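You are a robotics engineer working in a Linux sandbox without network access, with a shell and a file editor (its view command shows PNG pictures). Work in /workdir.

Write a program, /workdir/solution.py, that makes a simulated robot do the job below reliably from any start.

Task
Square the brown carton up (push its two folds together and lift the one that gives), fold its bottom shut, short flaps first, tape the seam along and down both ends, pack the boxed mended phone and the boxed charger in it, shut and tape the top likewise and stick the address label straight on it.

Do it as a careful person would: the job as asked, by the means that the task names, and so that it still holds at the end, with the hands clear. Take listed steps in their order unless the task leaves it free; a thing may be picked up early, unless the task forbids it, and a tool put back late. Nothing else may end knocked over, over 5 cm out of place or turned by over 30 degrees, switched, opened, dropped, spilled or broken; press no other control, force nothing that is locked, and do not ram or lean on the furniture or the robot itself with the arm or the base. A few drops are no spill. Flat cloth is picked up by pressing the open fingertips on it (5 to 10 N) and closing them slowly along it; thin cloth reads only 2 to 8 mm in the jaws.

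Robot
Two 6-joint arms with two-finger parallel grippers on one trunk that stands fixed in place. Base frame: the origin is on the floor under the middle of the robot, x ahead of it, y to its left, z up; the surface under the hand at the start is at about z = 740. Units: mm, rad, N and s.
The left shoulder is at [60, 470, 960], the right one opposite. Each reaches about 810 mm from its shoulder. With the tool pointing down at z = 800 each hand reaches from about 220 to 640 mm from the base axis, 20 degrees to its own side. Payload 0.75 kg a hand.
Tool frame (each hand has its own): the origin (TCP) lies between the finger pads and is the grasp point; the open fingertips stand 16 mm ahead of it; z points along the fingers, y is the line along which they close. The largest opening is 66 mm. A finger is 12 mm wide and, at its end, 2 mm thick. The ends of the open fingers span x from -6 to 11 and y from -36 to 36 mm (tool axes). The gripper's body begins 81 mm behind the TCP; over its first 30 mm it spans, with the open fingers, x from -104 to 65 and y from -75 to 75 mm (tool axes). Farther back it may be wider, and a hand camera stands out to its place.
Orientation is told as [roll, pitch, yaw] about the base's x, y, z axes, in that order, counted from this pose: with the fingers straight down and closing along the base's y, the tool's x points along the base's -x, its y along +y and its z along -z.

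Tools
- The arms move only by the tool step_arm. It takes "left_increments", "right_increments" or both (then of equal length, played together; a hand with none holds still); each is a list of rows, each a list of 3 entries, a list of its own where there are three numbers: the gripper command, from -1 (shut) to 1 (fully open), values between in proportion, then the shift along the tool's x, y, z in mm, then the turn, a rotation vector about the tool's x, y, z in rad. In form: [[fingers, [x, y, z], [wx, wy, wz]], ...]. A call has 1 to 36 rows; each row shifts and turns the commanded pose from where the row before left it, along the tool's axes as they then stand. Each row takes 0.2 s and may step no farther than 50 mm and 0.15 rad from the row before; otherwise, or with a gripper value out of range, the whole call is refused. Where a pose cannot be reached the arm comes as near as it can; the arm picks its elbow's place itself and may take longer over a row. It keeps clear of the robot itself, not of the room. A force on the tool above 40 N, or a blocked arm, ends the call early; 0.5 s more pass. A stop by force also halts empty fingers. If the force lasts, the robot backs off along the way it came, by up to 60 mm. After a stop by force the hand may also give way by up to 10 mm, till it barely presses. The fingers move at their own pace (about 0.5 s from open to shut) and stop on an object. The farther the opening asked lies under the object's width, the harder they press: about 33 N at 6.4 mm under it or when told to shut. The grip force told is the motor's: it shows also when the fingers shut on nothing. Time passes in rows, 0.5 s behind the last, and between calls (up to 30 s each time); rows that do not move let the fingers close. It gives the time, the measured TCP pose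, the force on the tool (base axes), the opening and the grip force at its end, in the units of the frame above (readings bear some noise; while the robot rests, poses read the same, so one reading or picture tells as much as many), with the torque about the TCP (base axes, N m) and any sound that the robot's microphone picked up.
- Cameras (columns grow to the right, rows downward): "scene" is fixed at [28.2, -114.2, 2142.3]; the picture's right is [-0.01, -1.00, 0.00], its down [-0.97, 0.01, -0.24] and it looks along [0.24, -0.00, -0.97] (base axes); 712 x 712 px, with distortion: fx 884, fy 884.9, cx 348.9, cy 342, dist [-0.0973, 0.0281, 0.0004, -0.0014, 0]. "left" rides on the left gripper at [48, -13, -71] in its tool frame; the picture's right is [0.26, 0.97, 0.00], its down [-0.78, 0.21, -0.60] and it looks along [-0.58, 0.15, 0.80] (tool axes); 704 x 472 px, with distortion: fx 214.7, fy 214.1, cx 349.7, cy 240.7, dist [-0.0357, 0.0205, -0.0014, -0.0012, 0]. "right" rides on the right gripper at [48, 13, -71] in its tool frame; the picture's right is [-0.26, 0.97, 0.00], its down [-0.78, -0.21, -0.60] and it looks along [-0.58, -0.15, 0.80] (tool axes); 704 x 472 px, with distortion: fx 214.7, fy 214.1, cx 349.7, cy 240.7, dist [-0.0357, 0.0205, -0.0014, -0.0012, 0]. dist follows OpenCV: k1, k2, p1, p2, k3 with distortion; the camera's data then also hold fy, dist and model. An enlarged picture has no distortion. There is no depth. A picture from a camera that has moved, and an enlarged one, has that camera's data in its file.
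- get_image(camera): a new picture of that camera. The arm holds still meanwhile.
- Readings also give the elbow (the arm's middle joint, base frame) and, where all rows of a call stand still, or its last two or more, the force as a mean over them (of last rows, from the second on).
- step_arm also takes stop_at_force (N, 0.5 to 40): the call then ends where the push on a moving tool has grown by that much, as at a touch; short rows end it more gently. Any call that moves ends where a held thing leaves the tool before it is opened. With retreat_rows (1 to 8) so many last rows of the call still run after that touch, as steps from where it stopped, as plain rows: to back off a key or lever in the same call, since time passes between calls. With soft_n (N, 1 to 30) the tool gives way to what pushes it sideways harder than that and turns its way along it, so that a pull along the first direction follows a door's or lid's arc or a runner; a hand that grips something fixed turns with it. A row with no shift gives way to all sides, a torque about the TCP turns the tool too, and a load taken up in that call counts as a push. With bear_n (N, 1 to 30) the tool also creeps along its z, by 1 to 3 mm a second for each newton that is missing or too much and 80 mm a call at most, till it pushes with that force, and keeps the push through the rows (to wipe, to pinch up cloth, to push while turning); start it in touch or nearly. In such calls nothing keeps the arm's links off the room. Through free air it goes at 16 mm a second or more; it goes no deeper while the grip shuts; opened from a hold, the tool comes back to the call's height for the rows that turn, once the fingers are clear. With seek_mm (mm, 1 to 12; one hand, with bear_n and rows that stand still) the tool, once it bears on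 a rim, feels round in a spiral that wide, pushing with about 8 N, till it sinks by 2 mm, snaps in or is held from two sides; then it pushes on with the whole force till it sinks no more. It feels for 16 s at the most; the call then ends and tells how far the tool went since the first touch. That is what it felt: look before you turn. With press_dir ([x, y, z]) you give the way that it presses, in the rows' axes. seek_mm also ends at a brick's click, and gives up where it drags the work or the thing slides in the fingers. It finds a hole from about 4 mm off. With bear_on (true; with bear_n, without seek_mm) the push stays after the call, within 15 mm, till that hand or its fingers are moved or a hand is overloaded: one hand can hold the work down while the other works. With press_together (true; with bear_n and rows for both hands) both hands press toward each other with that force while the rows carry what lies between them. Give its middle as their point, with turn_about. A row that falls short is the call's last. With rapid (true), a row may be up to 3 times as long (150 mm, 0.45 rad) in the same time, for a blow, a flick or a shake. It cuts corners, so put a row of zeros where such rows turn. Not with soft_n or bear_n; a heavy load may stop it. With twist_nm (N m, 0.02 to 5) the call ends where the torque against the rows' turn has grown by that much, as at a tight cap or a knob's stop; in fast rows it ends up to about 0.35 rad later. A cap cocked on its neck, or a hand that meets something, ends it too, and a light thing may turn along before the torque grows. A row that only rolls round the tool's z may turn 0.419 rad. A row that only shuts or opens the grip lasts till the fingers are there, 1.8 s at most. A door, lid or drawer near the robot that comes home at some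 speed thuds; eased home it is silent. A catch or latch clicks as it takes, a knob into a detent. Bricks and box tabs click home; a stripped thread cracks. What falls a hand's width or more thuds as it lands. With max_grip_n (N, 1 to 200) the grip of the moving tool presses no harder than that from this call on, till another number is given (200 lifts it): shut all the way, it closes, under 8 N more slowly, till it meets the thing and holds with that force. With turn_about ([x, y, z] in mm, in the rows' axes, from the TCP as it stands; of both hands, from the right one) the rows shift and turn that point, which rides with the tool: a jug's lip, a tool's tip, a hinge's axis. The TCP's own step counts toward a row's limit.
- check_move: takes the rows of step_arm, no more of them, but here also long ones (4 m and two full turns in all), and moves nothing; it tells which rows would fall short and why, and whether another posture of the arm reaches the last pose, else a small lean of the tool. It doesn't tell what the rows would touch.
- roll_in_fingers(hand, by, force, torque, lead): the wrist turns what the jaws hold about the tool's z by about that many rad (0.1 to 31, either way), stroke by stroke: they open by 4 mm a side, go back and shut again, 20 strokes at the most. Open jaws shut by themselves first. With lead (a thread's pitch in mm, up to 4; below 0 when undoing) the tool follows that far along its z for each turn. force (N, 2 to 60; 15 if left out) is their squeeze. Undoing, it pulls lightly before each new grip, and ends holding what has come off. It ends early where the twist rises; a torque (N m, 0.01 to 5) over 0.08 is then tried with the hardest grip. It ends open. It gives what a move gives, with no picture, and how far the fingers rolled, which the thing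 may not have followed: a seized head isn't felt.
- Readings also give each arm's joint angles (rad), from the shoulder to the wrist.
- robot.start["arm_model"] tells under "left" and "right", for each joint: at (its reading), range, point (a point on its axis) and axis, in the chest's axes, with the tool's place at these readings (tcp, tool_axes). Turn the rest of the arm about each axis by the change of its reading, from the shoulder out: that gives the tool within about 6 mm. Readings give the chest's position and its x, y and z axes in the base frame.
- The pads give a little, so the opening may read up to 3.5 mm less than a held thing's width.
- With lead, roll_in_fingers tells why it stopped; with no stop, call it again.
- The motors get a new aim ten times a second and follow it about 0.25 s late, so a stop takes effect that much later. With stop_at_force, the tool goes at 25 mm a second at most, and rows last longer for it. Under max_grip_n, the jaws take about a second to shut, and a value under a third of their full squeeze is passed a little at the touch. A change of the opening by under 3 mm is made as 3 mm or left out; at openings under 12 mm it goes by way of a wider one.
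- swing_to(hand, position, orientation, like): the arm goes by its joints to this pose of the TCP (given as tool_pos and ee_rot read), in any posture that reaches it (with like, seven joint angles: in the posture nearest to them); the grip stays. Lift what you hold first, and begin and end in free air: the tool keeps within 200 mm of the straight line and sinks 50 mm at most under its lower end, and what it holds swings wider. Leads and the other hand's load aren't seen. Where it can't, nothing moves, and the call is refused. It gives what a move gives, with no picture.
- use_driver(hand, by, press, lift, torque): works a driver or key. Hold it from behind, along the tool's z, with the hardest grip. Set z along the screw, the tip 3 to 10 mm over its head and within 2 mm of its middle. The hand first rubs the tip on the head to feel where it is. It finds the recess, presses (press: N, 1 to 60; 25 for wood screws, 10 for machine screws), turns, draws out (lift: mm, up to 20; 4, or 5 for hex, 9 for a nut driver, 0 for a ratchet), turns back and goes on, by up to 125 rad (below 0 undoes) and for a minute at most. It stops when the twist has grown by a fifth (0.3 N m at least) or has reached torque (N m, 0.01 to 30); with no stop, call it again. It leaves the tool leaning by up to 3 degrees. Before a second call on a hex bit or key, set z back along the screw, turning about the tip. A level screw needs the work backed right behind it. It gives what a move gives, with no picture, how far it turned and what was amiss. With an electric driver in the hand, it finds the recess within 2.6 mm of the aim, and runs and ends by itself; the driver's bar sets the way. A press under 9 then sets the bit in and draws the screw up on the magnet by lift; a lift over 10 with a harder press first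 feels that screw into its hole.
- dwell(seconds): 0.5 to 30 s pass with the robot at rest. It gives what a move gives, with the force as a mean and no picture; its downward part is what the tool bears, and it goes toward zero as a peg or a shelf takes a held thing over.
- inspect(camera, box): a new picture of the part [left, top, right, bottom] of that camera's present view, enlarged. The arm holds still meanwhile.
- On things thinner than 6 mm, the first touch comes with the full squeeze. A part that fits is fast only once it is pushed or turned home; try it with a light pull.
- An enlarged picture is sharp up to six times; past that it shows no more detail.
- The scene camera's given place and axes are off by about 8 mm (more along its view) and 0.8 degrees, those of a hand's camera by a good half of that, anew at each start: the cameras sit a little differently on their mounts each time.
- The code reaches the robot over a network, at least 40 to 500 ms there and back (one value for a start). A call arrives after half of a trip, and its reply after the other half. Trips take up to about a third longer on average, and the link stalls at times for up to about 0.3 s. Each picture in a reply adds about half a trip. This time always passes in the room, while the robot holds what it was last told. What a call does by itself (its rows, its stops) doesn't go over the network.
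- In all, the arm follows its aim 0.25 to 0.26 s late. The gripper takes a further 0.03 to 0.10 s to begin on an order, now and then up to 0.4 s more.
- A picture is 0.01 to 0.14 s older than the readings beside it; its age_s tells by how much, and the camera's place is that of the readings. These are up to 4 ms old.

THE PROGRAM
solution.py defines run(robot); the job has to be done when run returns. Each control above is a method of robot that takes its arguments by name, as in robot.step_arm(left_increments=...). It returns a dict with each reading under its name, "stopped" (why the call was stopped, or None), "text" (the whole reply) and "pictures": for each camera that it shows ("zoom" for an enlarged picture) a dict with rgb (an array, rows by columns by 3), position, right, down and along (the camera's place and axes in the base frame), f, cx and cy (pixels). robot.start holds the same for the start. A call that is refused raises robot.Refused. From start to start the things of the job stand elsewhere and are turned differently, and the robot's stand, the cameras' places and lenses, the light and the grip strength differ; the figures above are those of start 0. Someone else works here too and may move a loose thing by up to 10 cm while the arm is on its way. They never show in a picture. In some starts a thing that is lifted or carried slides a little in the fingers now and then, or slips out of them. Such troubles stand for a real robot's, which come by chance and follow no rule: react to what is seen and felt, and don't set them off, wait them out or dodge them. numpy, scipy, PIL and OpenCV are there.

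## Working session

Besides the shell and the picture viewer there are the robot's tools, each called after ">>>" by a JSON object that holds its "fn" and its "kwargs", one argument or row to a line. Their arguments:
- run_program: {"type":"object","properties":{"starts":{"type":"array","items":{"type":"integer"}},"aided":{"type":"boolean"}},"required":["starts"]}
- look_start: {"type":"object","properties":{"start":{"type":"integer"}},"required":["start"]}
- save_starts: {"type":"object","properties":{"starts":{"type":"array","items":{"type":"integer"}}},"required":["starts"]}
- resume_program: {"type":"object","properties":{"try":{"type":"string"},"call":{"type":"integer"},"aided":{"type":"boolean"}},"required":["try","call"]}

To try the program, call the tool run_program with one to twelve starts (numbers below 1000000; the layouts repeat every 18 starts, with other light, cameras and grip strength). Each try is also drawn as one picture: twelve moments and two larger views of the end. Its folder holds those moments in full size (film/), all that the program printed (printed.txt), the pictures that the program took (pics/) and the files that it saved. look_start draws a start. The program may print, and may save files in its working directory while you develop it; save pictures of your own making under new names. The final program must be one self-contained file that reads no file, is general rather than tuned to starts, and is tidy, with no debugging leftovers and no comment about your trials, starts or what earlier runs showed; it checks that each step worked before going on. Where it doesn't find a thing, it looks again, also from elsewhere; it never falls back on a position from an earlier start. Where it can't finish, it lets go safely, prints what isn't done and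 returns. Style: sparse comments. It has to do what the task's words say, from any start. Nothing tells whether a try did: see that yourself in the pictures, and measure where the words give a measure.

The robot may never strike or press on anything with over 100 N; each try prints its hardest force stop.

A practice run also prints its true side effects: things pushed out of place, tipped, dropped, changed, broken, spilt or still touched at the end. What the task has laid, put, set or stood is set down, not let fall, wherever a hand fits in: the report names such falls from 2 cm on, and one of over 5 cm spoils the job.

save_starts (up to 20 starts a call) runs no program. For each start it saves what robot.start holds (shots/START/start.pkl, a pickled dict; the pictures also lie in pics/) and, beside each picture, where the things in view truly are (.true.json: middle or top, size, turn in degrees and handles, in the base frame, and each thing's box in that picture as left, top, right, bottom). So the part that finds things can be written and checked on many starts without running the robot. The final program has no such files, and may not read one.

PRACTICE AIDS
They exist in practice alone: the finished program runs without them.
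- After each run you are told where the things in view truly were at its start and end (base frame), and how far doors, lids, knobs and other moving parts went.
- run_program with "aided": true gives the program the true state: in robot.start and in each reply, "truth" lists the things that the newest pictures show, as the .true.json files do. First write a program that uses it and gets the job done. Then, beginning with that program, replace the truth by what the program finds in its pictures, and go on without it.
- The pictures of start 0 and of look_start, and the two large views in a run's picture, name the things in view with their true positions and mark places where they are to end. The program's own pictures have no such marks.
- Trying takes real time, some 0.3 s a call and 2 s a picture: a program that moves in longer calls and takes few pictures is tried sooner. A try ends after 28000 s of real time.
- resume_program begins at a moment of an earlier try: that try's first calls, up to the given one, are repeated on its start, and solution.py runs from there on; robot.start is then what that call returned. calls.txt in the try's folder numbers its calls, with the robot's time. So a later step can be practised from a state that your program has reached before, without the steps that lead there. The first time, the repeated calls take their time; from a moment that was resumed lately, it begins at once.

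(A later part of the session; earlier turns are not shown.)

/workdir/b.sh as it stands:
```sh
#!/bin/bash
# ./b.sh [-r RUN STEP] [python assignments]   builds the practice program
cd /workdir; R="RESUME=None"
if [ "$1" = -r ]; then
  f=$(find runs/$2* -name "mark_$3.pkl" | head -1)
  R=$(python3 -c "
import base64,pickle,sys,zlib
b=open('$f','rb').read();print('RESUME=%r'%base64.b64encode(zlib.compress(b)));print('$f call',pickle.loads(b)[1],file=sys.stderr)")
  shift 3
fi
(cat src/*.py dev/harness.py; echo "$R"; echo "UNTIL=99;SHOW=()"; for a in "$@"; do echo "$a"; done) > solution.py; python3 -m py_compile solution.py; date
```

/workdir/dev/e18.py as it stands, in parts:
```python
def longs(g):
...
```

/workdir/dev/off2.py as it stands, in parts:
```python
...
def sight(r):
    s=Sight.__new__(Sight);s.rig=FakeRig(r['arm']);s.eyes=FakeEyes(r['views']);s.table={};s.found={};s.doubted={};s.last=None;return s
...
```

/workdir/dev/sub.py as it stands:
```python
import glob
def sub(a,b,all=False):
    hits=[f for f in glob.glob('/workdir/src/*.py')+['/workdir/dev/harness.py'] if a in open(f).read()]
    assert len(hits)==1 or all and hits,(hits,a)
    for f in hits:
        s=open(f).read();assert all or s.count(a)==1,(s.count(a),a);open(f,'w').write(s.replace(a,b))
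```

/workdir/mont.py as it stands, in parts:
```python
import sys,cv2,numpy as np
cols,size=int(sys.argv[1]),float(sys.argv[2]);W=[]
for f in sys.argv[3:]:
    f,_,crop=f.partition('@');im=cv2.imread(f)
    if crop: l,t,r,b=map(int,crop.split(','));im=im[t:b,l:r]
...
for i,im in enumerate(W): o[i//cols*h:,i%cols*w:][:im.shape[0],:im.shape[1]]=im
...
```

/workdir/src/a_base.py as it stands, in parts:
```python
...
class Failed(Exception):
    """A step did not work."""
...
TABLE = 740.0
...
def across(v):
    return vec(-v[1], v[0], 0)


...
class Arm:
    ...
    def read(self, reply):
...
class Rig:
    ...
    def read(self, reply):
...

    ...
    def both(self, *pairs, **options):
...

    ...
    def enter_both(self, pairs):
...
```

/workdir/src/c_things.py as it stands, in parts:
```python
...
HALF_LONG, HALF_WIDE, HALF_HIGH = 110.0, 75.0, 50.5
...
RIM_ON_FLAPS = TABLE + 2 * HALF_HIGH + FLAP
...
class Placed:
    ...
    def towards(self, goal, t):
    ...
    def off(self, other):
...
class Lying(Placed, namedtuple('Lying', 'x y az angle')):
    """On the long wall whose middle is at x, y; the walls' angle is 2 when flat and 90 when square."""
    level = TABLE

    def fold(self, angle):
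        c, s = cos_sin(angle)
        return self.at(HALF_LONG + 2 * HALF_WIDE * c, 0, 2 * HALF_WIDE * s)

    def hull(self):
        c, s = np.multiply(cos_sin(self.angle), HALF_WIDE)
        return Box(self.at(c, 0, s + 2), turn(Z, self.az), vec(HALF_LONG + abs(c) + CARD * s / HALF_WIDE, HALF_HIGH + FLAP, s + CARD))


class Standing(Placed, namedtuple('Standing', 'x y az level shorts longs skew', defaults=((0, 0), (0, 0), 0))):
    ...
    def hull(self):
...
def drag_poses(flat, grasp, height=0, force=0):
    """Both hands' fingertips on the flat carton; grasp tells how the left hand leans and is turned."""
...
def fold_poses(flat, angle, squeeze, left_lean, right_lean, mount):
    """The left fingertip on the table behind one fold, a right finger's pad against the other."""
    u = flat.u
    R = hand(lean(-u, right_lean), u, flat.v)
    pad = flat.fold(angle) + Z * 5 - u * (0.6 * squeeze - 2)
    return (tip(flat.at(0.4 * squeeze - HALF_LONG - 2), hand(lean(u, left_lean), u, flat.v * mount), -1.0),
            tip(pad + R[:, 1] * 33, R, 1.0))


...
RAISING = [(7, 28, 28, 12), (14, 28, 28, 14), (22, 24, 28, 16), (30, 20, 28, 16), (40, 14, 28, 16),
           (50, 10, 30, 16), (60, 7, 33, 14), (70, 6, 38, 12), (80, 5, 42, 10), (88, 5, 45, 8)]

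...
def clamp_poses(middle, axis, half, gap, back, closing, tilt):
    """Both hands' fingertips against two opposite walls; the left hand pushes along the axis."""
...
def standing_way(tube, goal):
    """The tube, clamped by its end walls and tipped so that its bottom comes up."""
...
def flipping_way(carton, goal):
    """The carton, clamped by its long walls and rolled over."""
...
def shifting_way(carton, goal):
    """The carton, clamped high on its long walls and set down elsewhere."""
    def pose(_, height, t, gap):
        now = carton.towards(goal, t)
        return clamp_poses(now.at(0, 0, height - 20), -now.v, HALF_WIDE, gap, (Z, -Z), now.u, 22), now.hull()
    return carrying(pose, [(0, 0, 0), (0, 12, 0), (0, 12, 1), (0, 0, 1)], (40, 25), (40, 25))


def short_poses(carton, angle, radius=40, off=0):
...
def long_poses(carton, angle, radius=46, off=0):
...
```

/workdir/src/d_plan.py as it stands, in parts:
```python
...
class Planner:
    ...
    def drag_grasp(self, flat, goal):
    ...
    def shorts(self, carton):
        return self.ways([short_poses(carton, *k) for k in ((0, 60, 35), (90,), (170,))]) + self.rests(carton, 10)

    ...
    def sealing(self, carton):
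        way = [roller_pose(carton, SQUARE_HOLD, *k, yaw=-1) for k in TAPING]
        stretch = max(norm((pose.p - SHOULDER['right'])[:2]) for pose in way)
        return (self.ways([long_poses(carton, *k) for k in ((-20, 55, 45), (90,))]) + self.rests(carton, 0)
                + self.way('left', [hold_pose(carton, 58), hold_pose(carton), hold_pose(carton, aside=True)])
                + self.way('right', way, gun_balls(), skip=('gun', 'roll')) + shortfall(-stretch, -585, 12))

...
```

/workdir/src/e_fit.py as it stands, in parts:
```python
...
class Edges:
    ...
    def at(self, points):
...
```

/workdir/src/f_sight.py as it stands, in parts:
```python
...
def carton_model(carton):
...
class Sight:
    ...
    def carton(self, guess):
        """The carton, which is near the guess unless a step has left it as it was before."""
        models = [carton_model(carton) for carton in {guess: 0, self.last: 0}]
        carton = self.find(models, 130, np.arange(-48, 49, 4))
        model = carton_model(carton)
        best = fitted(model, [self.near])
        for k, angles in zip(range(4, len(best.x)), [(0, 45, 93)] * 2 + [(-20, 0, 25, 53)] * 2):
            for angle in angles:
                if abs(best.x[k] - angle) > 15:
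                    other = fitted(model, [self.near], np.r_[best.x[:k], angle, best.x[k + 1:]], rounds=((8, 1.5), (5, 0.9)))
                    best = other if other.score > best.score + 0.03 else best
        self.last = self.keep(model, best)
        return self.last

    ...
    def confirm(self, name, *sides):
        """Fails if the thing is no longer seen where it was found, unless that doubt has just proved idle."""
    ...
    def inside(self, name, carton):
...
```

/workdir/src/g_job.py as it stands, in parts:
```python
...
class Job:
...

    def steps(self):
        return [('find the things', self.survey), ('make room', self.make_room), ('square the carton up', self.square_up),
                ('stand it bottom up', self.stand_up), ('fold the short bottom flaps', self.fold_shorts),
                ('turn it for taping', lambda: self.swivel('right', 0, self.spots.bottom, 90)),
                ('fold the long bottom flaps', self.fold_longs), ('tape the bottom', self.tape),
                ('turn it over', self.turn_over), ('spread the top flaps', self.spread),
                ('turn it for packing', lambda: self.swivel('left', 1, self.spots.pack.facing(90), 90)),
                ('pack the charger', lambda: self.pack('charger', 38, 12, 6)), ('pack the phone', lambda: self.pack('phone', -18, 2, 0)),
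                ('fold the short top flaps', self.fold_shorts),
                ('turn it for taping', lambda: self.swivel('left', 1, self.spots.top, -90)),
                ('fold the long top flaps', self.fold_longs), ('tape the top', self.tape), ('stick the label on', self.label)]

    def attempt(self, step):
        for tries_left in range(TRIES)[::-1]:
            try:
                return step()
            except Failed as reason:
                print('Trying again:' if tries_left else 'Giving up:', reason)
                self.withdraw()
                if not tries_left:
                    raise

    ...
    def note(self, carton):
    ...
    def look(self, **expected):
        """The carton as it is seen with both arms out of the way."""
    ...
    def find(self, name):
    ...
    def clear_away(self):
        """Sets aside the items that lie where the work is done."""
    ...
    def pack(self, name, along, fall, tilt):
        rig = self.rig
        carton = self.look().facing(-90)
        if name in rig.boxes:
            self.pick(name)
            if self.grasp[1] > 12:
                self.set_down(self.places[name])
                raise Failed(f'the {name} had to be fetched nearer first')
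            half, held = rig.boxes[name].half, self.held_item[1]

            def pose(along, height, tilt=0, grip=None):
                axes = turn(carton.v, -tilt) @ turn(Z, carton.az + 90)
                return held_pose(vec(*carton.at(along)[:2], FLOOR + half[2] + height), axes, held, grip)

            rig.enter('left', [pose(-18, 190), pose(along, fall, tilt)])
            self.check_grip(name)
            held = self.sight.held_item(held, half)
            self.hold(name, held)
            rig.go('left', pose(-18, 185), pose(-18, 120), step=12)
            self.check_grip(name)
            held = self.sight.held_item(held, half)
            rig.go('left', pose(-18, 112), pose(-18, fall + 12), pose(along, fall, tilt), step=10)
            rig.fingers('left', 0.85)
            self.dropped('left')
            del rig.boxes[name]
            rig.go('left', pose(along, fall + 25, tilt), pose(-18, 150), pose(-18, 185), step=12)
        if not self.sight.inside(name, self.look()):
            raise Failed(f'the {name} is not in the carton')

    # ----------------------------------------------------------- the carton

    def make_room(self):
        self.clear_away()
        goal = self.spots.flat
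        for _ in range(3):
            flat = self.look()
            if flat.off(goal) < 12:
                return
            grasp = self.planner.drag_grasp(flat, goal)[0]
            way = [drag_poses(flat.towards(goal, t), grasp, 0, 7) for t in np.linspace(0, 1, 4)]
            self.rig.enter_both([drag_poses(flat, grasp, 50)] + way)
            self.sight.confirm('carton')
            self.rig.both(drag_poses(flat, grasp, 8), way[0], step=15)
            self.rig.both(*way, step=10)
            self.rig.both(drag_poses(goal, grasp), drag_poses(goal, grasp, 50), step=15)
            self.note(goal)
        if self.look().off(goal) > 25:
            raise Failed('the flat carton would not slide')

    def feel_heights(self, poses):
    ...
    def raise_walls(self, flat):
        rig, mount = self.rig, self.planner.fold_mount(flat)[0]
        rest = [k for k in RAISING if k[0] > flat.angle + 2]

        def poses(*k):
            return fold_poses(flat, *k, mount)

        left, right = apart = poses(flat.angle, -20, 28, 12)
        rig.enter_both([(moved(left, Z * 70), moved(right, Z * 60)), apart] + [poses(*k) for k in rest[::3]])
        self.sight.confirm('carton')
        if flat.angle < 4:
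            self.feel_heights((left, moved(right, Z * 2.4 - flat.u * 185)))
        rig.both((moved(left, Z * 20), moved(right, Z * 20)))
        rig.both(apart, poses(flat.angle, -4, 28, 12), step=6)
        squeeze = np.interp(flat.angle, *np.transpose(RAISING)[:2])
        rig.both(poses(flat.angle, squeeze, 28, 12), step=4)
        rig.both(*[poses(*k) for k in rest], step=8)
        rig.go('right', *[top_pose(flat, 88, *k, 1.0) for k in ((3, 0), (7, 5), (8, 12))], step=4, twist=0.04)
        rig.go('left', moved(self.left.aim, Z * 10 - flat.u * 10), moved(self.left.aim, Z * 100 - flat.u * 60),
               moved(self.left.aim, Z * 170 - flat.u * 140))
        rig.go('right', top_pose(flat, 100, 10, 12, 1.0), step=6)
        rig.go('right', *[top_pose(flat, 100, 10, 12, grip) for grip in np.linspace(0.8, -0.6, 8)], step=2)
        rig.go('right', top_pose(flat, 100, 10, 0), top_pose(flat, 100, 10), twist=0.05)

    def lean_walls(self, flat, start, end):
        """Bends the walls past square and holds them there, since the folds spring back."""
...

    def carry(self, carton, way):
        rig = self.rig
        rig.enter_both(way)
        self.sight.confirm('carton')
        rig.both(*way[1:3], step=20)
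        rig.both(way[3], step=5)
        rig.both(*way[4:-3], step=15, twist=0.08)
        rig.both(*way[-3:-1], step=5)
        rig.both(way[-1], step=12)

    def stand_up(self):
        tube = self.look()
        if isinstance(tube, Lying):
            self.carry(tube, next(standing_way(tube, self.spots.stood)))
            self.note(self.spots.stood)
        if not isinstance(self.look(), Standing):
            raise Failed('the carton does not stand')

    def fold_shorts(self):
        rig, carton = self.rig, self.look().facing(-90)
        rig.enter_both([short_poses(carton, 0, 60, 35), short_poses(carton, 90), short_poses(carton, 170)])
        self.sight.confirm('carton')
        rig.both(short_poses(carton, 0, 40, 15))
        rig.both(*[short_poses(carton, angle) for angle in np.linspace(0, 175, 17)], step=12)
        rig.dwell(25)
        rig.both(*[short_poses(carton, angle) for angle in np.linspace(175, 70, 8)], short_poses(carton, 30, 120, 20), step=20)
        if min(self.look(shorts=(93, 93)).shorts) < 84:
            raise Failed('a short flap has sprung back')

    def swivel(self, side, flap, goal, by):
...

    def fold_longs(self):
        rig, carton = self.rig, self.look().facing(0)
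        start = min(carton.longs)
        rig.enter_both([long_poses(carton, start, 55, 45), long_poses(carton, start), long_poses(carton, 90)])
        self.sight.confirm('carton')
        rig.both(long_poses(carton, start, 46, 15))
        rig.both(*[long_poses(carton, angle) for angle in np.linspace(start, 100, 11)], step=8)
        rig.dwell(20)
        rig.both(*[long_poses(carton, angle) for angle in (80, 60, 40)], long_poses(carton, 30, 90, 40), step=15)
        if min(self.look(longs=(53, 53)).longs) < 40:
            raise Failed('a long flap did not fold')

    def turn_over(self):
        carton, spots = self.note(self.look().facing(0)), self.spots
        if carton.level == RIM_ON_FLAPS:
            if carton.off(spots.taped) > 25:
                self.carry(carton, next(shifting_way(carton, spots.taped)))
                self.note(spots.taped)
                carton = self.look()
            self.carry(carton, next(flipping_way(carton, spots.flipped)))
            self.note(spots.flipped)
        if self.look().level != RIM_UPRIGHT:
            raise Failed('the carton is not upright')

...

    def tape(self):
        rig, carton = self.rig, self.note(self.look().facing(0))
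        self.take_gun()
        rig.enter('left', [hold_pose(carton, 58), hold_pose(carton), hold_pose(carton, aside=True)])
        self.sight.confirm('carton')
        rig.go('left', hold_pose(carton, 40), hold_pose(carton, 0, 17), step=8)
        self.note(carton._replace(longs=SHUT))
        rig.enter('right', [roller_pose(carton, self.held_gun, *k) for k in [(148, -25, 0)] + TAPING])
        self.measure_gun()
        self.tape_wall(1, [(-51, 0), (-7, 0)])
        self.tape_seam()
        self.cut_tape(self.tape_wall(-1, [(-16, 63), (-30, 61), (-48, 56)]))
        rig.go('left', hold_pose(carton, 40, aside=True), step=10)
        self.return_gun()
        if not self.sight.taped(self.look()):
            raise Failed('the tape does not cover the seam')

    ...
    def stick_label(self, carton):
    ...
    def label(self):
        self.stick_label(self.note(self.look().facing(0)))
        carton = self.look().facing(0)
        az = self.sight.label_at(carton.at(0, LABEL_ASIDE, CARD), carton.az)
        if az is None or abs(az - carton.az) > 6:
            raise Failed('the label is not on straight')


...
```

```bash
cd /workdir && for r in 075_start0 075_start3 065_start2 065_start4 065_start5 065_start6; do echo $r; sed -n '/STEP 2/,/DONE/p' runs/$r/log.txt | grep -A9 -E "step 3[0-9] .*l\[.*r\[" | head -9| cut -c1-150; done; sed -n '/^163/,/^184/p' runs/075_start9/log.txt | cut -c1-150; ls runs/075_start9/film
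```

```text
075_start0
102 step 34 t161 l[350 26 752] e[4 2 1] F[2 2 2] Ty-0.09 g0.0 r[345 -182 918] e[3 -1 2] F[-4 -5 4] Ty-0.06 g65.9  
103 step 11 t164 r[344 -173 924] e[3 2 12] F[-3 -6 14] Ty0.06 g65.1  
104 step 9 t166 l[347 164 920] e[-3 -0 -1] F[5 -3 -2] Ty-0.09 g0.0  
105 step 6 t168 r[345 -140 920] e[3 4 13] F[-2 -2 12] Ty-0.05 g65.9  
106 step 16 t172 r[346 -115 916] e[3 3 14] F[0 -2 12] Ty0.11 g13.3  
107 step 12 t174 r[345 -123 916] e[3 3 14] F[4 4 8] Ty0.10 g12.9  
108 step 19 t179 r[345 -52 875] e[1 2 6] F[-5 -6 5] Ty0.03 g13.7  
109 dwel 0 t204 l[345 166 924] e[-4 2 2] F[2 -1 -1] Ty-0.04 g0.0 r[346 -50 875] e[2 4 5] F[-1 -2 6] Ty0.06 g13.3  
110 step 16 t208 r[342 -124 916] e[-0 2 6] F[4 4 3] Ty-0.07 g13.3  
075_start3
100 step 34 t175 l[403 56 752] e[3 1 0] F[2 -0 4] Ty-0.11 g0.0 r[407 -152 916] e[1 -2 1] F[-5 -6 -0] Ty-0.06 g65.9  
101 step 11 t178 r[408 -144 919] e[3 -0 8] F[-6 -7 6] Ty0.01 g65.3  
102 step 9 t180 l[398 195 921] e[0 -0 -0] F[5 -2 -2] Ty-0.10 g0.0  
103 step 6 t182 r[407 -111 916] e[3 1 9] F[-5 -7 5] Ty-0.08 g65.6  
104 step 16 t186 r[406 -87 912] e[3 -0 10] F[-4 -7 5] Ty-0.09 g12.7  
105 step 12 t189 r[406 -94 912] e[2 1 9] F[6 5 5] Ty0.09 g12.7  
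106 step 19 t194 r[403 -19 876] e[1 3 7] F[-4 -4 4] Ty0.14 g12.7  
107 dwel 0 t219 l[395 198 924] e[-3 2 2] F[1 -1 -2] Ty0.04 g0.0 r[403 -18 874] e[1 5 5] F[-1 0 3] Ty0.04 g12.7  
108 step 16 t223 r[404 -93 912] e[0 2 3] F[5 5 0] Ty0.01 g13.0  
065_start2
103 step 34 t179 l[334 119 751] e[1 2 0] F[2 2 5] Ty-0.11 g0.0 r[334 -92 914] e[1 -3 -1] F[-4 -8 -1] Ty-0.05 g66.0  
104 step 11 t182 r[334 -81 920] e[1 1 8] F[-4 -8 9] Ty0.14 g65.2  
105 step 9 t185 l[332 256 919] e[-1 -0 -2] F[5 -2 -1] Ty-0.10 g0.0  
106 step 6 t187 r[334 -49 916] e[1 2 9] F[-5 -6 8] Ty-0.01 g65.7  
107 step 16 t190 r[333 -22 911] e[1 3 9] F[-5 -8 8] Ty0.03 g13.0  
108 step 12 t194 r[334 -29 912] e[1 5 10] F[3 7 5] Ty0.09 g12.8  
109 step 19 t198 r[333 42 874] e[-0 3 5] F[-3 -6 3] Ty0.05 g12.8  
110 dwel 0 t224 l[330 258 922] e[-3 1 1] F[1 -0 -2] Ty-0.01 g0.0 r[333 43 873] e[-0 5 3] F[-0 0 2] Ty0.03 g12.8  
111 step 16 t228 r[335 -29 912] e[2 5 3] F[4 7 0] Ty0.07 g13.0  
065_start4
89 step 34 t167 l[362 8 752] e[3 3 0] F[1 3 3] Ty-0.15 g0.0 r[367 -203 915] e[1 -3 -0] F[-4 -4 0] Ty-0.08 g65.9  
90 step 11 t170 r[368 -193 920] e[3 -0 8] F[-4 -6 10] Ty0.09 g65.1  
91 step 9 t172 l[354 145 921] e[0 -1 -1] F[3 -3 -2] Ty-0.11 g0.0  
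92 step 6 t174 r[367 -161 917] e[3 1 10] F[-0 -4 10] Ty-0.07 g65.6  
93 step 16 t178 r[366 -135 912] e[3 1 10] F[0 -4 8] Ty-0.08 g13.2  
94 step 12 t181 r[366 -143 912] e[3 2 10] F[5 3 4] Ty0.08 g13.2  
95 step 19 t185 r[362 -69 874] e[0 3 4] F[-3 -3 3] Ty0.09 g13.2  
96 dwel 0 t211 l[353 147 925] e[-1 2 4] F[-0 -1 0] Ty-0.02 g0.0 r[362 -68 871] e[0 5 2] F[-2 0 3] Ty0.08 g13.2  
97 step 16 t215 r[363 -144 913] e[-1 0 3] F[4 4 1] Ty-0.11 g13.2  
065_start5
88 step 34 t155 l[350 53 751] e[2 2 0] F[1 2 4] Ty-0.14 g0.0 r[346 -156 915] e[1 -2 -0] F[-4 -7 0] Ty-0.09 g66.1  
89 step 11 t157 r[346 -146 920] e[1 1 8] F[-5 -6 8] Ty0.04 g65.2  
90 step 9 t160 l[350 190 921] e[-0 -2 -1] F[5 -4 -2] Ty-0.09 g0.0  
91 step 6 t162 r[346 -113 916] e[1 3 9] F[-4 -4 7] Ty-0.09 g65.8  
92 step 16 t165 r[347 -89 912] e[1 2 10] F[-3 -5 8] Ty0.06 g13.3  
93 step 12 t168 r[347 -96 912] e[2 3 10] F[3 5 6] Ty0.13 g13.3  
94 step 19 t173 r[348 -27 875] e[2 -0 5] F[-6 -8 5] Ty0.17 g13.9  
95 dwel 0 t198 l[349 192 924] e[-2 1 2] F[2 -1 -1] Ty-0.03 g0.0 r[350 -24 874] e[3 3 4] F[-2 -3 4] Ty0.00 g13.9  
96 step 16 t202 r[345 -97 912] e[-0 2 3] F[5 6 2] Ty0.10 g13.6  
065_start6
106 step 34 t204 l[360 -20 752] e[3 2 0] F[0 3 4] Ty0.01 g0.0 r[365 -228 914] e[2 -1 -1] F[-4 -5 -1] Ty-0.08 g66.0  
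107 step 11 t207 r[366 -219 920] e[2 1 9] F[-5 -5 12] Ty0.13 g65.2  
108 step 9 t209 l[353 116 922] e[1 -2 1] F[5 -3 -0] Ty-0.08 g0.0  
109 step 6 t211 r[365 -187 917] e[3 2 9] F[-1 -3 10] Ty-0.01 g65.5  
110 step 16 t215 r[364 -161 912] e[3 3 10] F[-2 -3 11] Ty0.10 g12.5  
111 step 12 t218 r[365 -169 912] e[3 3 10] F[4 3 6] Ty0.16 g12.5  
112 step 19 t223 r[361 -99 874] e[2 0 4] F[-4 -6 5] Ty0.12 g13.0  
113 dwel 0 t249 l[351 119 926] e[-1 1 5] F[2 0 -1] Ty0.00 g0.0 r[363 -96 873] e[3 3 4] F[-2 -3 6] Ty0.03 g13.0  
114 step 16 t253 r[362 -170 912] e[-0 1 3] F[4 4 1] Ty-0.09 g12.8  
163 step 7 t317 l[376 33 774] e[-1 2 -0] F[5 -4 -3] Ty-0.05 g0.0 r[374 -341 787] e[-2 1 1] F[5 2 -3] Ty0.08 g65.6  
164 step 6 t318 l[378 25 754] e[1 -0 0] F[-3 4 2] Ty-0.06 g0.0 r[375 -339 768] e[-1 -7 2] F[-14 -12 18] Ty0.36 g66.0  
165 step 5 t320 l[377 12 755] e[0 -0 1] F[-4 5 2] Ty-0.06 g0.0 r[379 -325 768] e[3 -13 2] F[-10 -18 19] Ty0.38 g66.0  
166 step 35 t328 l[376 26 752] e[-1 1 1] F[1 -0 3] Ty-0.06 g0.0 r[377 -180 915] e[1 0 -0] F[-4 -4 -1] Ty-0.14 g65.6  
167 step 11 t331 r[378 -174 912] e[2 -1 0] F[-4 -5 -0] Ty-0.08 g65.6  
168 step 9 t333 l[377 165 921] e[-0 -0 -0] F[5 -3 -2] Ty-0.06 g0.0  
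169 step 6 t335 r[375 -141 908] e[-1 1 0] F[-5 -6 -1] Ty-0.12 g65.6  
170 step 16 t339 r[377 -116 903] e[0 0 1] F[-5 -6 -1] Ty-0.08 g13.6  
171 step 12 t342 r[379 -126 902] e[2 -1 0] F[6 4 -0] Ty0.10 g13.6  
172 step 19 t347 r[378 -53 870] e[2 -0 1] F[-4 -5 1] Ty0.12 g13.6  
173 dwel 0 t372 l[376 167 925] e[-1 2 4] F[1 -0 -1] Ty-0.02 g0.0 r[380 -50 869] e[3 3 -1] F[0 -1 1] Ty-0.01 g13.6  
174 step 16 t376 r[378 -126 909] e[1 -1 -0] F[4 5 -2] Ty-0.12 g13.6  
175 step 9 t379 r[379 -158 929] e[2 -2 -0] F[5 3 -2] Ty-0.09 g13.6  
176 step 2 t380 r[379 -158 989] e[3 -2 -0] F[-0 1 -2] Ty-0.06 g13.6  
177 step 16 t384 l[219 570 1128] e[1 -1 4] F[2 1 3] Ty-0.12 g0.0  
179 step 17 t389 r[227 -576 1147] e[2 -2 -0] F[2 -0 3] Ty-0.12 g13.6  
183 SEE carton L(369,26,-91) th0.7 sc0.39 err[-3 -48 0] true th2.2 2.8s
183 FAILED the carton is not square square_up:1850<step:2270
186 SEE carton L(369,76,-91) th1.6 sc0.75 err[-3 2 -0] true th2.2 1.6s
187 step 16 t400 l[372 204 823] e[0 1 -1] F[1 -1 3] Ty0.05 g0.0  
189 step 1 t402 r[225 -574 1145] e[0 -0 -3] F[-0 -0 0] Ty-0.09 g65.5  
190 step 19 t407 r[366 -168 834] e[1 1 2] F[-4 -3 2] Ty0.09 g65.5  
192 SEE confirm carton[73] 0.1s
193 step 8 t410 l[372 191 782] e[0 -13 20] F[-10 -4 29] Ty0.45 g0.0 r[365 14 781] e[-3 -3 -1] F[-4 -5 5] Ty0.08 g65.7  
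194 step 5 t412 l[378 191 770] e[6 -13 21] F[-9 -1 29] Ty0.48 g0.0 r[367 18 781] e[-1 2 12] F[-7 -12 19] Ty0.15 g65.9  
195 step 1 t413 l[369 203 773] e[-3 -1 -2] F[3 -2 -4] Ty-0.08 g0.0 r[367 14 785] e[-1 -2 -9] F[0 -1 -3] Ty-0.08 g65.5  
196 step 7 t415 l[371 203 775] e[-1 -0 1] F[-1 -0 -4] Ty-0.07 g0.0 r[365 -169 790] e[1 -0 -2] F[4 3 -2] Ty0.11 g65.5  
197 step 6 t417 l[372 198 753] e[0 1 -1] F[-3 3 2] Ty0.10 g0.0 r[364 -159 772] e[-1 -0 0] F[-4 -4 1] Ty-0.11 g65.5  
198 step 5 t419 l[372 184 754] e[1 -0 -0] F[-3 3 2] Ty0.08 g0.0 r[366 -141 772] e[1 -1 -0] F[-4 -5 0] Ty-0.11 g65.6  
199 step 34 t426 l[370 198 751] e[-2 1 -0] F[0 -0 4] Ty-0.02 g0.0 r[367 -8 916] e[-1 -0 0] F[-5 -6 -0] Ty-0.07 g65.5  
199 FAILED the right arm cannot reach [368.  -2. 911.] rows:328<play:2161<follow:374<go:377<raise_walls:1828<square_up:1847<step:2270
200 step 9 t429 l[372 198 832] e[0 1 1] F[-1 -0 -3] Ty-0.09 g0.0  
201 step 8 t431 r[368 -8 995] e[1 -1 -0] F[-6 -9 -3] Ty-0.08 g65.5  
202 step 18 t435 l[219 571 1107] e[1 -0 -1] F[1 0 -2] Ty-0.10 g0.0  
204 step 26 t442 r[225 -574 1142] e[-0 -0 2] F[3 -0 3] Ty0.03 g65.5  
00_0s.png
01_26s.png
02_60s.png
03_66s.png
04_78s.png
05_103s.png
06_150s.png
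07_197s.png
08_260s.png
09_293s.png
10_394s.png
11_443s.png
```

```bash
cd /workdir && python3 mont.py 3 0.7 runs/075_start9/film/07_197s.png runs/075_start9/film/08_260s.png runs/075_start0/film/05*.png; ls runs/075_start0/film
```

```text
00_0s.png
01_34s.png
02_56s.png
03_65s.png
04_90s.png
05_117s.png
06_150s.png
07_215s.png
08_268s.png
09_393s.png
10_498s.png
11_566s.png
```

View /workdir/pics/m.png

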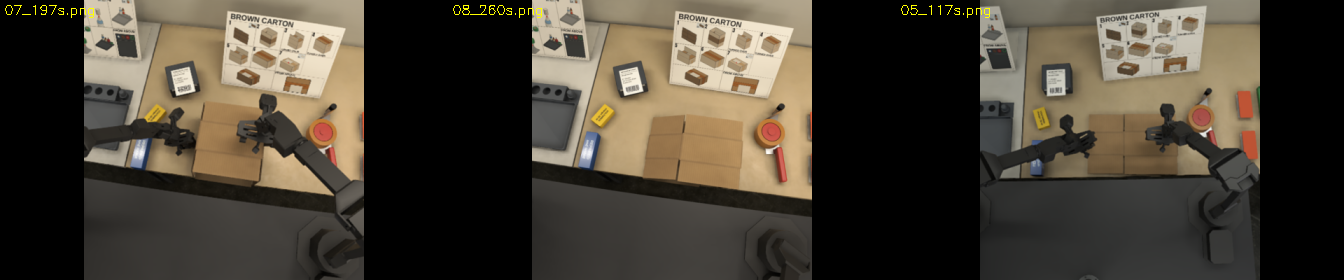

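```bash
cd /workdir && cat > /tmp/ed.py <<'E'
import sys;sys.path.insert(0,'dev')
from sub import sub
sub("    pad = flat.fold(angle) + Z * 5 - u * (0.6 * squeeze - 2)","    pad = flat.fold(angle) + Z * np.interp(angle, (22, 60), (5, -1)) - u * (0.6 * squeeze - 2)")
sub("(60, 7, 33, 14), (70, 6, 38, 12), (80, 5, 42, 10), (88, 5, 45, 8)]","(60, 7, 33, 15), (70, 6, 38, 14), (80, 5, 42, 13), (88, 5, 45, 12)]")
sub("for k in ((3, 0), (7, 5), (8, 12))]","for k in ((13, -6), (9, 0), (8, 5), (8, 12))]")
sub('''        models = [carton_model(carton) for carton in {guess: 0, self.last: 0}]
        carton = self.find(models, 130, np.arange(-48, 49, 4))
''','''        lying = isinstance(self.last, Lying)
        states = [guess, self.last] + ([self.last._replace(angle=30)] if lying else [])
        carton = self.find([carton_model(state) for state in dict.fromkeys(states)], 130, np.arange(-48, 49, 4))
''')
sub('''        for k, angles in zip(range(4, len(best.x)), [(0, 45, 93)] * 2 + [(-20, 0, 25, 53)] * 2):
''','''        hinges = [(0, 45, 93)] * 2 + [(-20, 0, 25, 53)] * 2
        for k, angles in [(3, range(2, 115, 16))] if isinstance(carton, Lying) else zip(range(4, len(best.x)), hinges):
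''')
sub('''    """The carton, clamped high on its long walls and set down elsewhere."""
    def pose(_, height, t, gap):
        now = carton.towards(goal, t)
        return clamp_poses(now.at(0, 0, height - 20), -now.v, HALF_WIDE, gap, (Z, -Z), now.u, 22), now.hull()
''','''    """The carton, clamped high on two walls and set down elsewhere."""
    def pose(_, height, t, gap):
        now = carton.towards(goal, t)
        axis, half = (now.u, HALF_LONG) if goal.az < -45 else (-now.v, HALF_WIDE)
        return clamp_poses(now.at(0, 0, height - 20), axis, half, gap, (Z, -Z), across(axis), 22), now.hull()
''')
sub('''    def make_room(self):
        self.clear_away()
        goal = self.spots.flat
        for _ in range(3):
            flat = self.look()
            if flat.off(goal) < 12:
                return
            grasp = self.planner.drag_grasp(flat, goal)[0]
            way = [drag_poses(flat.towards(goal, t), grasp, 0, 7) for t in np.linspace(0, 1, 4)]
            self.rig.enter_both([drag_poses(flat, grasp, 50)] + way)
            self.sight.confirm('carton')
            self.rig.both(drag_poses(flat, grasp, 8), way[0], step=15)
            self.rig.both(*way, step=10)
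            self.rig.both(drag_poses(goal, grasp), drag_poses(goal, grasp, 50), step=15)
            self.note(goal)
        if self.look().off(goal) > 25:
            raise Failed('the flat carton would not slide')
''','''    def slide(self, flat, goal):
        rig, grasp = self.rig, self.planner.drag_grasp(flat, goal)[0]
        way = [drag_poses(flat.towards(goal, t), grasp, 0, 7) for t in np.linspace(0, 1, 4)]
        hover = 40 + 2 * flat.hull().half[2]
        rig.enter_both([drag_poses(flat, grasp, hover)] + way)
        self.sight.confirm('carton')
        rig.both(drag_poses(flat, grasp, 8), way[0], step=15)
        rig.both(*way, step=10)
        rig.both(drag_poses(goal, grasp), drag_poses(goal, grasp, hover), step=15)

    def settle(self, spot, tolerance):
        """The carton as it is seen, after it has been brought to its spot if it was off it."""
        for _ in range(3):
            carton = self.note(self.look().facing(spot.az))
            if carton.off(spot) < tolerance or isinstance(carton, Lying) and carton.angle > 50:
                return carton
            if isinstance(carton, Lying):
                self.slide(carton, spot)
            else:
                self.carry(carton, next(shifting_way(carton, spot)))
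            self.note(carton.towards(spot, 1))
            tolerance += 6
        raise Failed('the carton could not be brought to its place')
''')
sub('''    level = TABLE

''','''    level = TABLE

    def facing(self, _):
        return self

''')
sub("('make room', self.make_room)","('make room', self.clear_away)")
sub('''        flat = self.look()
        if flat.angle < 80:
            self.raise_walls(flat)
            self.lean_walls(flat, 100, 131)
        if not 84 < self.look(angle=90).angle < 100:
''','''        flat = self.settle(self.spots.flat, 12)
        if flat.angle < 84:
            self.raise_walls(flat)
            self.lean_walls(flat, 100, 131)
        if not 84 <= self.look(angle=90).angle < 102:
''')
sub('''    def fold_shorts(self):
        rig, carton = self.rig, self.look().facing(-90)
        rig.enter_both([short_poses(carton, 0, 60, 35), short_poses(carton, 90), short_poses(carton, 170)])
        self.sight.confirm('carton')
        rig.both(short_poses(carton, 0, 40, 15))
''','''    def start_flaps(self, carton, poses, angles):
        """Bends in each flap that is still open, while the other hand keeps the carton from sliding."""
        def pair(k, angle, off, back):
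            return [poses(carton, angle, 46, off)[i] if i == k else poses(carton, 0, -12, back)[i] for i in (0, 1)]

        for k, start in enumerate(angles):
            if start < 20:
                self.rig.both(pair(k, start, 30, 40), pair(k, start, 14, 10), step=20)
                self.rig.both(*[pair(k, angle, 0, 0) for angle in np.linspace(start, 55, 6)], step=6)
                self.rig.both(pair(k, 20, 15, 15), pair(k, 0, 40, 45), step=15)

    def fold_shorts(self, spot):
        rig, carton = self.rig, self.settle(spot, 35)
        rig.enter_both([short_poses(carton, 0, 60, 35), short_poses(carton, 90), short_poses(carton, 170)])
        self.sight.confirm('carton')
        self.start_flaps(carton, short_poses, carton.shorts)
        rig.both(short_poses(carton, 0, 40, 15))
''')
sub("shorts=(93, 93)).shorts) < 84","shorts=(93, 93)).shorts) < 78")
sub('''    def fold_longs(self):
        rig, carton = self.rig, self.look().facing(0)
        start = min(carton.longs)
        rig.enter_both([long_poses(carton, start, 55, 45), long_poses(carton, start), long_poses(carton, 90)])
        self.sight.confirm('carton')
        rig.both(long_poses(carton, start, 46, 15))
        rig.both(*[long_poses(carton, angle) for angle in np.linspace(start, 100, 11)], step=8)
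''','''    def fold_longs(self, spot):
        rig, carton = self.rig, self.settle(spot, 35)
        rig.enter_both([long_poses(carton, min(carton.longs), 55, 45), long_poses(carton, 0, -12), long_poses(carton, 90)])
        self.sight.confirm('carton')
        self.start_flaps(carton, long_poses, carton.longs[::-1])
        rig.both(long_poses(carton, 10, 46, 15))
        rig.both(*[long_poses(carton, angle) for angle in np.linspace(10, 100, 10)], step=8)
''')
sub("longs=(53, 53)).longs) < 40","longs=(53, 53)).longs) < 36")
sub("for k in ((-20, 55, 45), (90,))])","for k in ((-20, 55, 45), (0, -12, 20), (90,))])")
sub("for k in ((0, 60, 35), (90,), (170,))])","for k in ((0, 60, 35), (0, -12, 20), (90,), (170,))])")
sub('''        carton, spots = self.note(self.look().facing(0)), self.spots
        if carton.level == RIM_ON_FLAPS:
            if carton.off(spots.taped) > 25:
                self.carry(carton, next(shifting_way(carton, spots.taped)))
                self.note(spots.taped)
                carton = self.look()
            self.carry(carton, next(flipping_way(carton, spots.flipped)))
            self.note(spots.flipped)
''','''        if self.look().level == RIM_ON_FLAPS:
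            carton = self.settle(self.spots.taped, 25)
            self.carry(carton, next(flipping_way(carton, self.spots.flipped)), self.spots.flipped)
''')
sub('''            self.carry(tube, next(standing_way(tube, self.spots.stood)))
            self.note(self.spots.stood)
''','''            self.carry(tube, next(standing_way(tube, self.spots.stood)), self.spots.stood)
''')
sub('''    def carry(self, carton, way):
        rig = self.rig
        rig.enter_both(way)
        self.sight.confirm('carton')
''','''    def carry(self, way, outcome):
        rig = self.rig
        rig.enter_both(way)
        self.sight.confirm('carton')
        self.note(outcome)
''')
sub("self.carry(carton, next(shifting_way(carton, spot)))\n            self.note(carton.towards(spot, 1))","self.carry(next(shifting_way(carton, spot)), carton.towards(spot, 1))")
sub("        rig.both(drag_poses(flat, grasp, 8), way[0], step=15)\n","        self.note(goal)\n        rig.both(drag_poses(flat, grasp, 8), way[0], step=15)\n")
sub("self.carry(carton, next(flipping","self.carry(next(flipping")
sub("self.carry(tube, next(","self.carry(next(")
sub("        rig, carton = self.rig, self.look().facing(0)\n        way = [splay","        rig, carton = self.rig, self.settle(self.spots.flipped, 35)\n        way = [splay")
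sub("    def tape(self):\n        rig, carton = self.rig, self.note(self.look().facing(0))","    def tape(self, spot):\n        rig, carton = self.rig, self.settle(spot, 22)")
sub("self.stick_label(self.note(self.look().facing(0)))","self.stick_label(self.settle(self.spots.top, 35))")
sub("        carton = self.look().facing(-90)\n        if name in rig.boxes:","        carton = self.settle(self.spots.pack, 35)\n        if name in rig.boxes and not self.sight.inside(name, carton):")
sub("            del rig.boxes[name]\n","")
sub("            raise Failed(f'the {name} is not in the carton')\n","            raise Failed(f'the {name} is not in the carton')\n        del rig.boxes[name]\n")
sub("        if name in rig.boxes and not self.sight.inside(name, carton):","        if not self.sight.inside(name, carton):")
s=open('src/g_job.py').read()
a,b=s.index("    def steps(self)"),s.index("    def attempt(")
s=s[:a]+'''    def steps(self):
        return [('find the things', self.survey),
                ('make room', self.clear_away),
                ('square the carton up', self.square_up),
                ('stand it bottom up', self.stand_up),
                ('fold the short bottom flaps', lambda: self.fold_shorts(self.spots.stood)),
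                ('turn it for taping', lambda: self.swivel('right', 0, self.spots.bottom, 90)),
                ('fold the long bottom flaps', lambda: self.fold_longs(self.spots.bottom)),
                ('tape the bottom', lambda: self.tape(self.spots.bottom)),
                ('turn it over', self.turn_over),
                ('spread the top flaps', self.spread),
                ('turn it for packing', lambda: self.swivel('left', 1, self.spots.pack.facing(90), 90)),
                ('pack the charger', lambda: self.pack('charger', 38, 12, 6)),
                ('pack the phone', lambda: self.pack('phone', -18, 2, 0)),
                ('fold the short top flaps', lambda: self.fold_shorts(self.spots.pack)),
                ('turn it for taping', lambda: self.swivel('left', 1, self.spots.top, -90)),
                ('fold the long top flaps', lambda: self.fold_longs(self.spots.top)),
                ('tape the top', lambda: self.tape(self.spots.top)),
                ('stick the label on', self.label)]

'''+s[b:]
open('src/g_job.py','w').write(s)
E
python3 /tmp/ed.py && ./b.sh
```

```text
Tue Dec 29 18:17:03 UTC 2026
```

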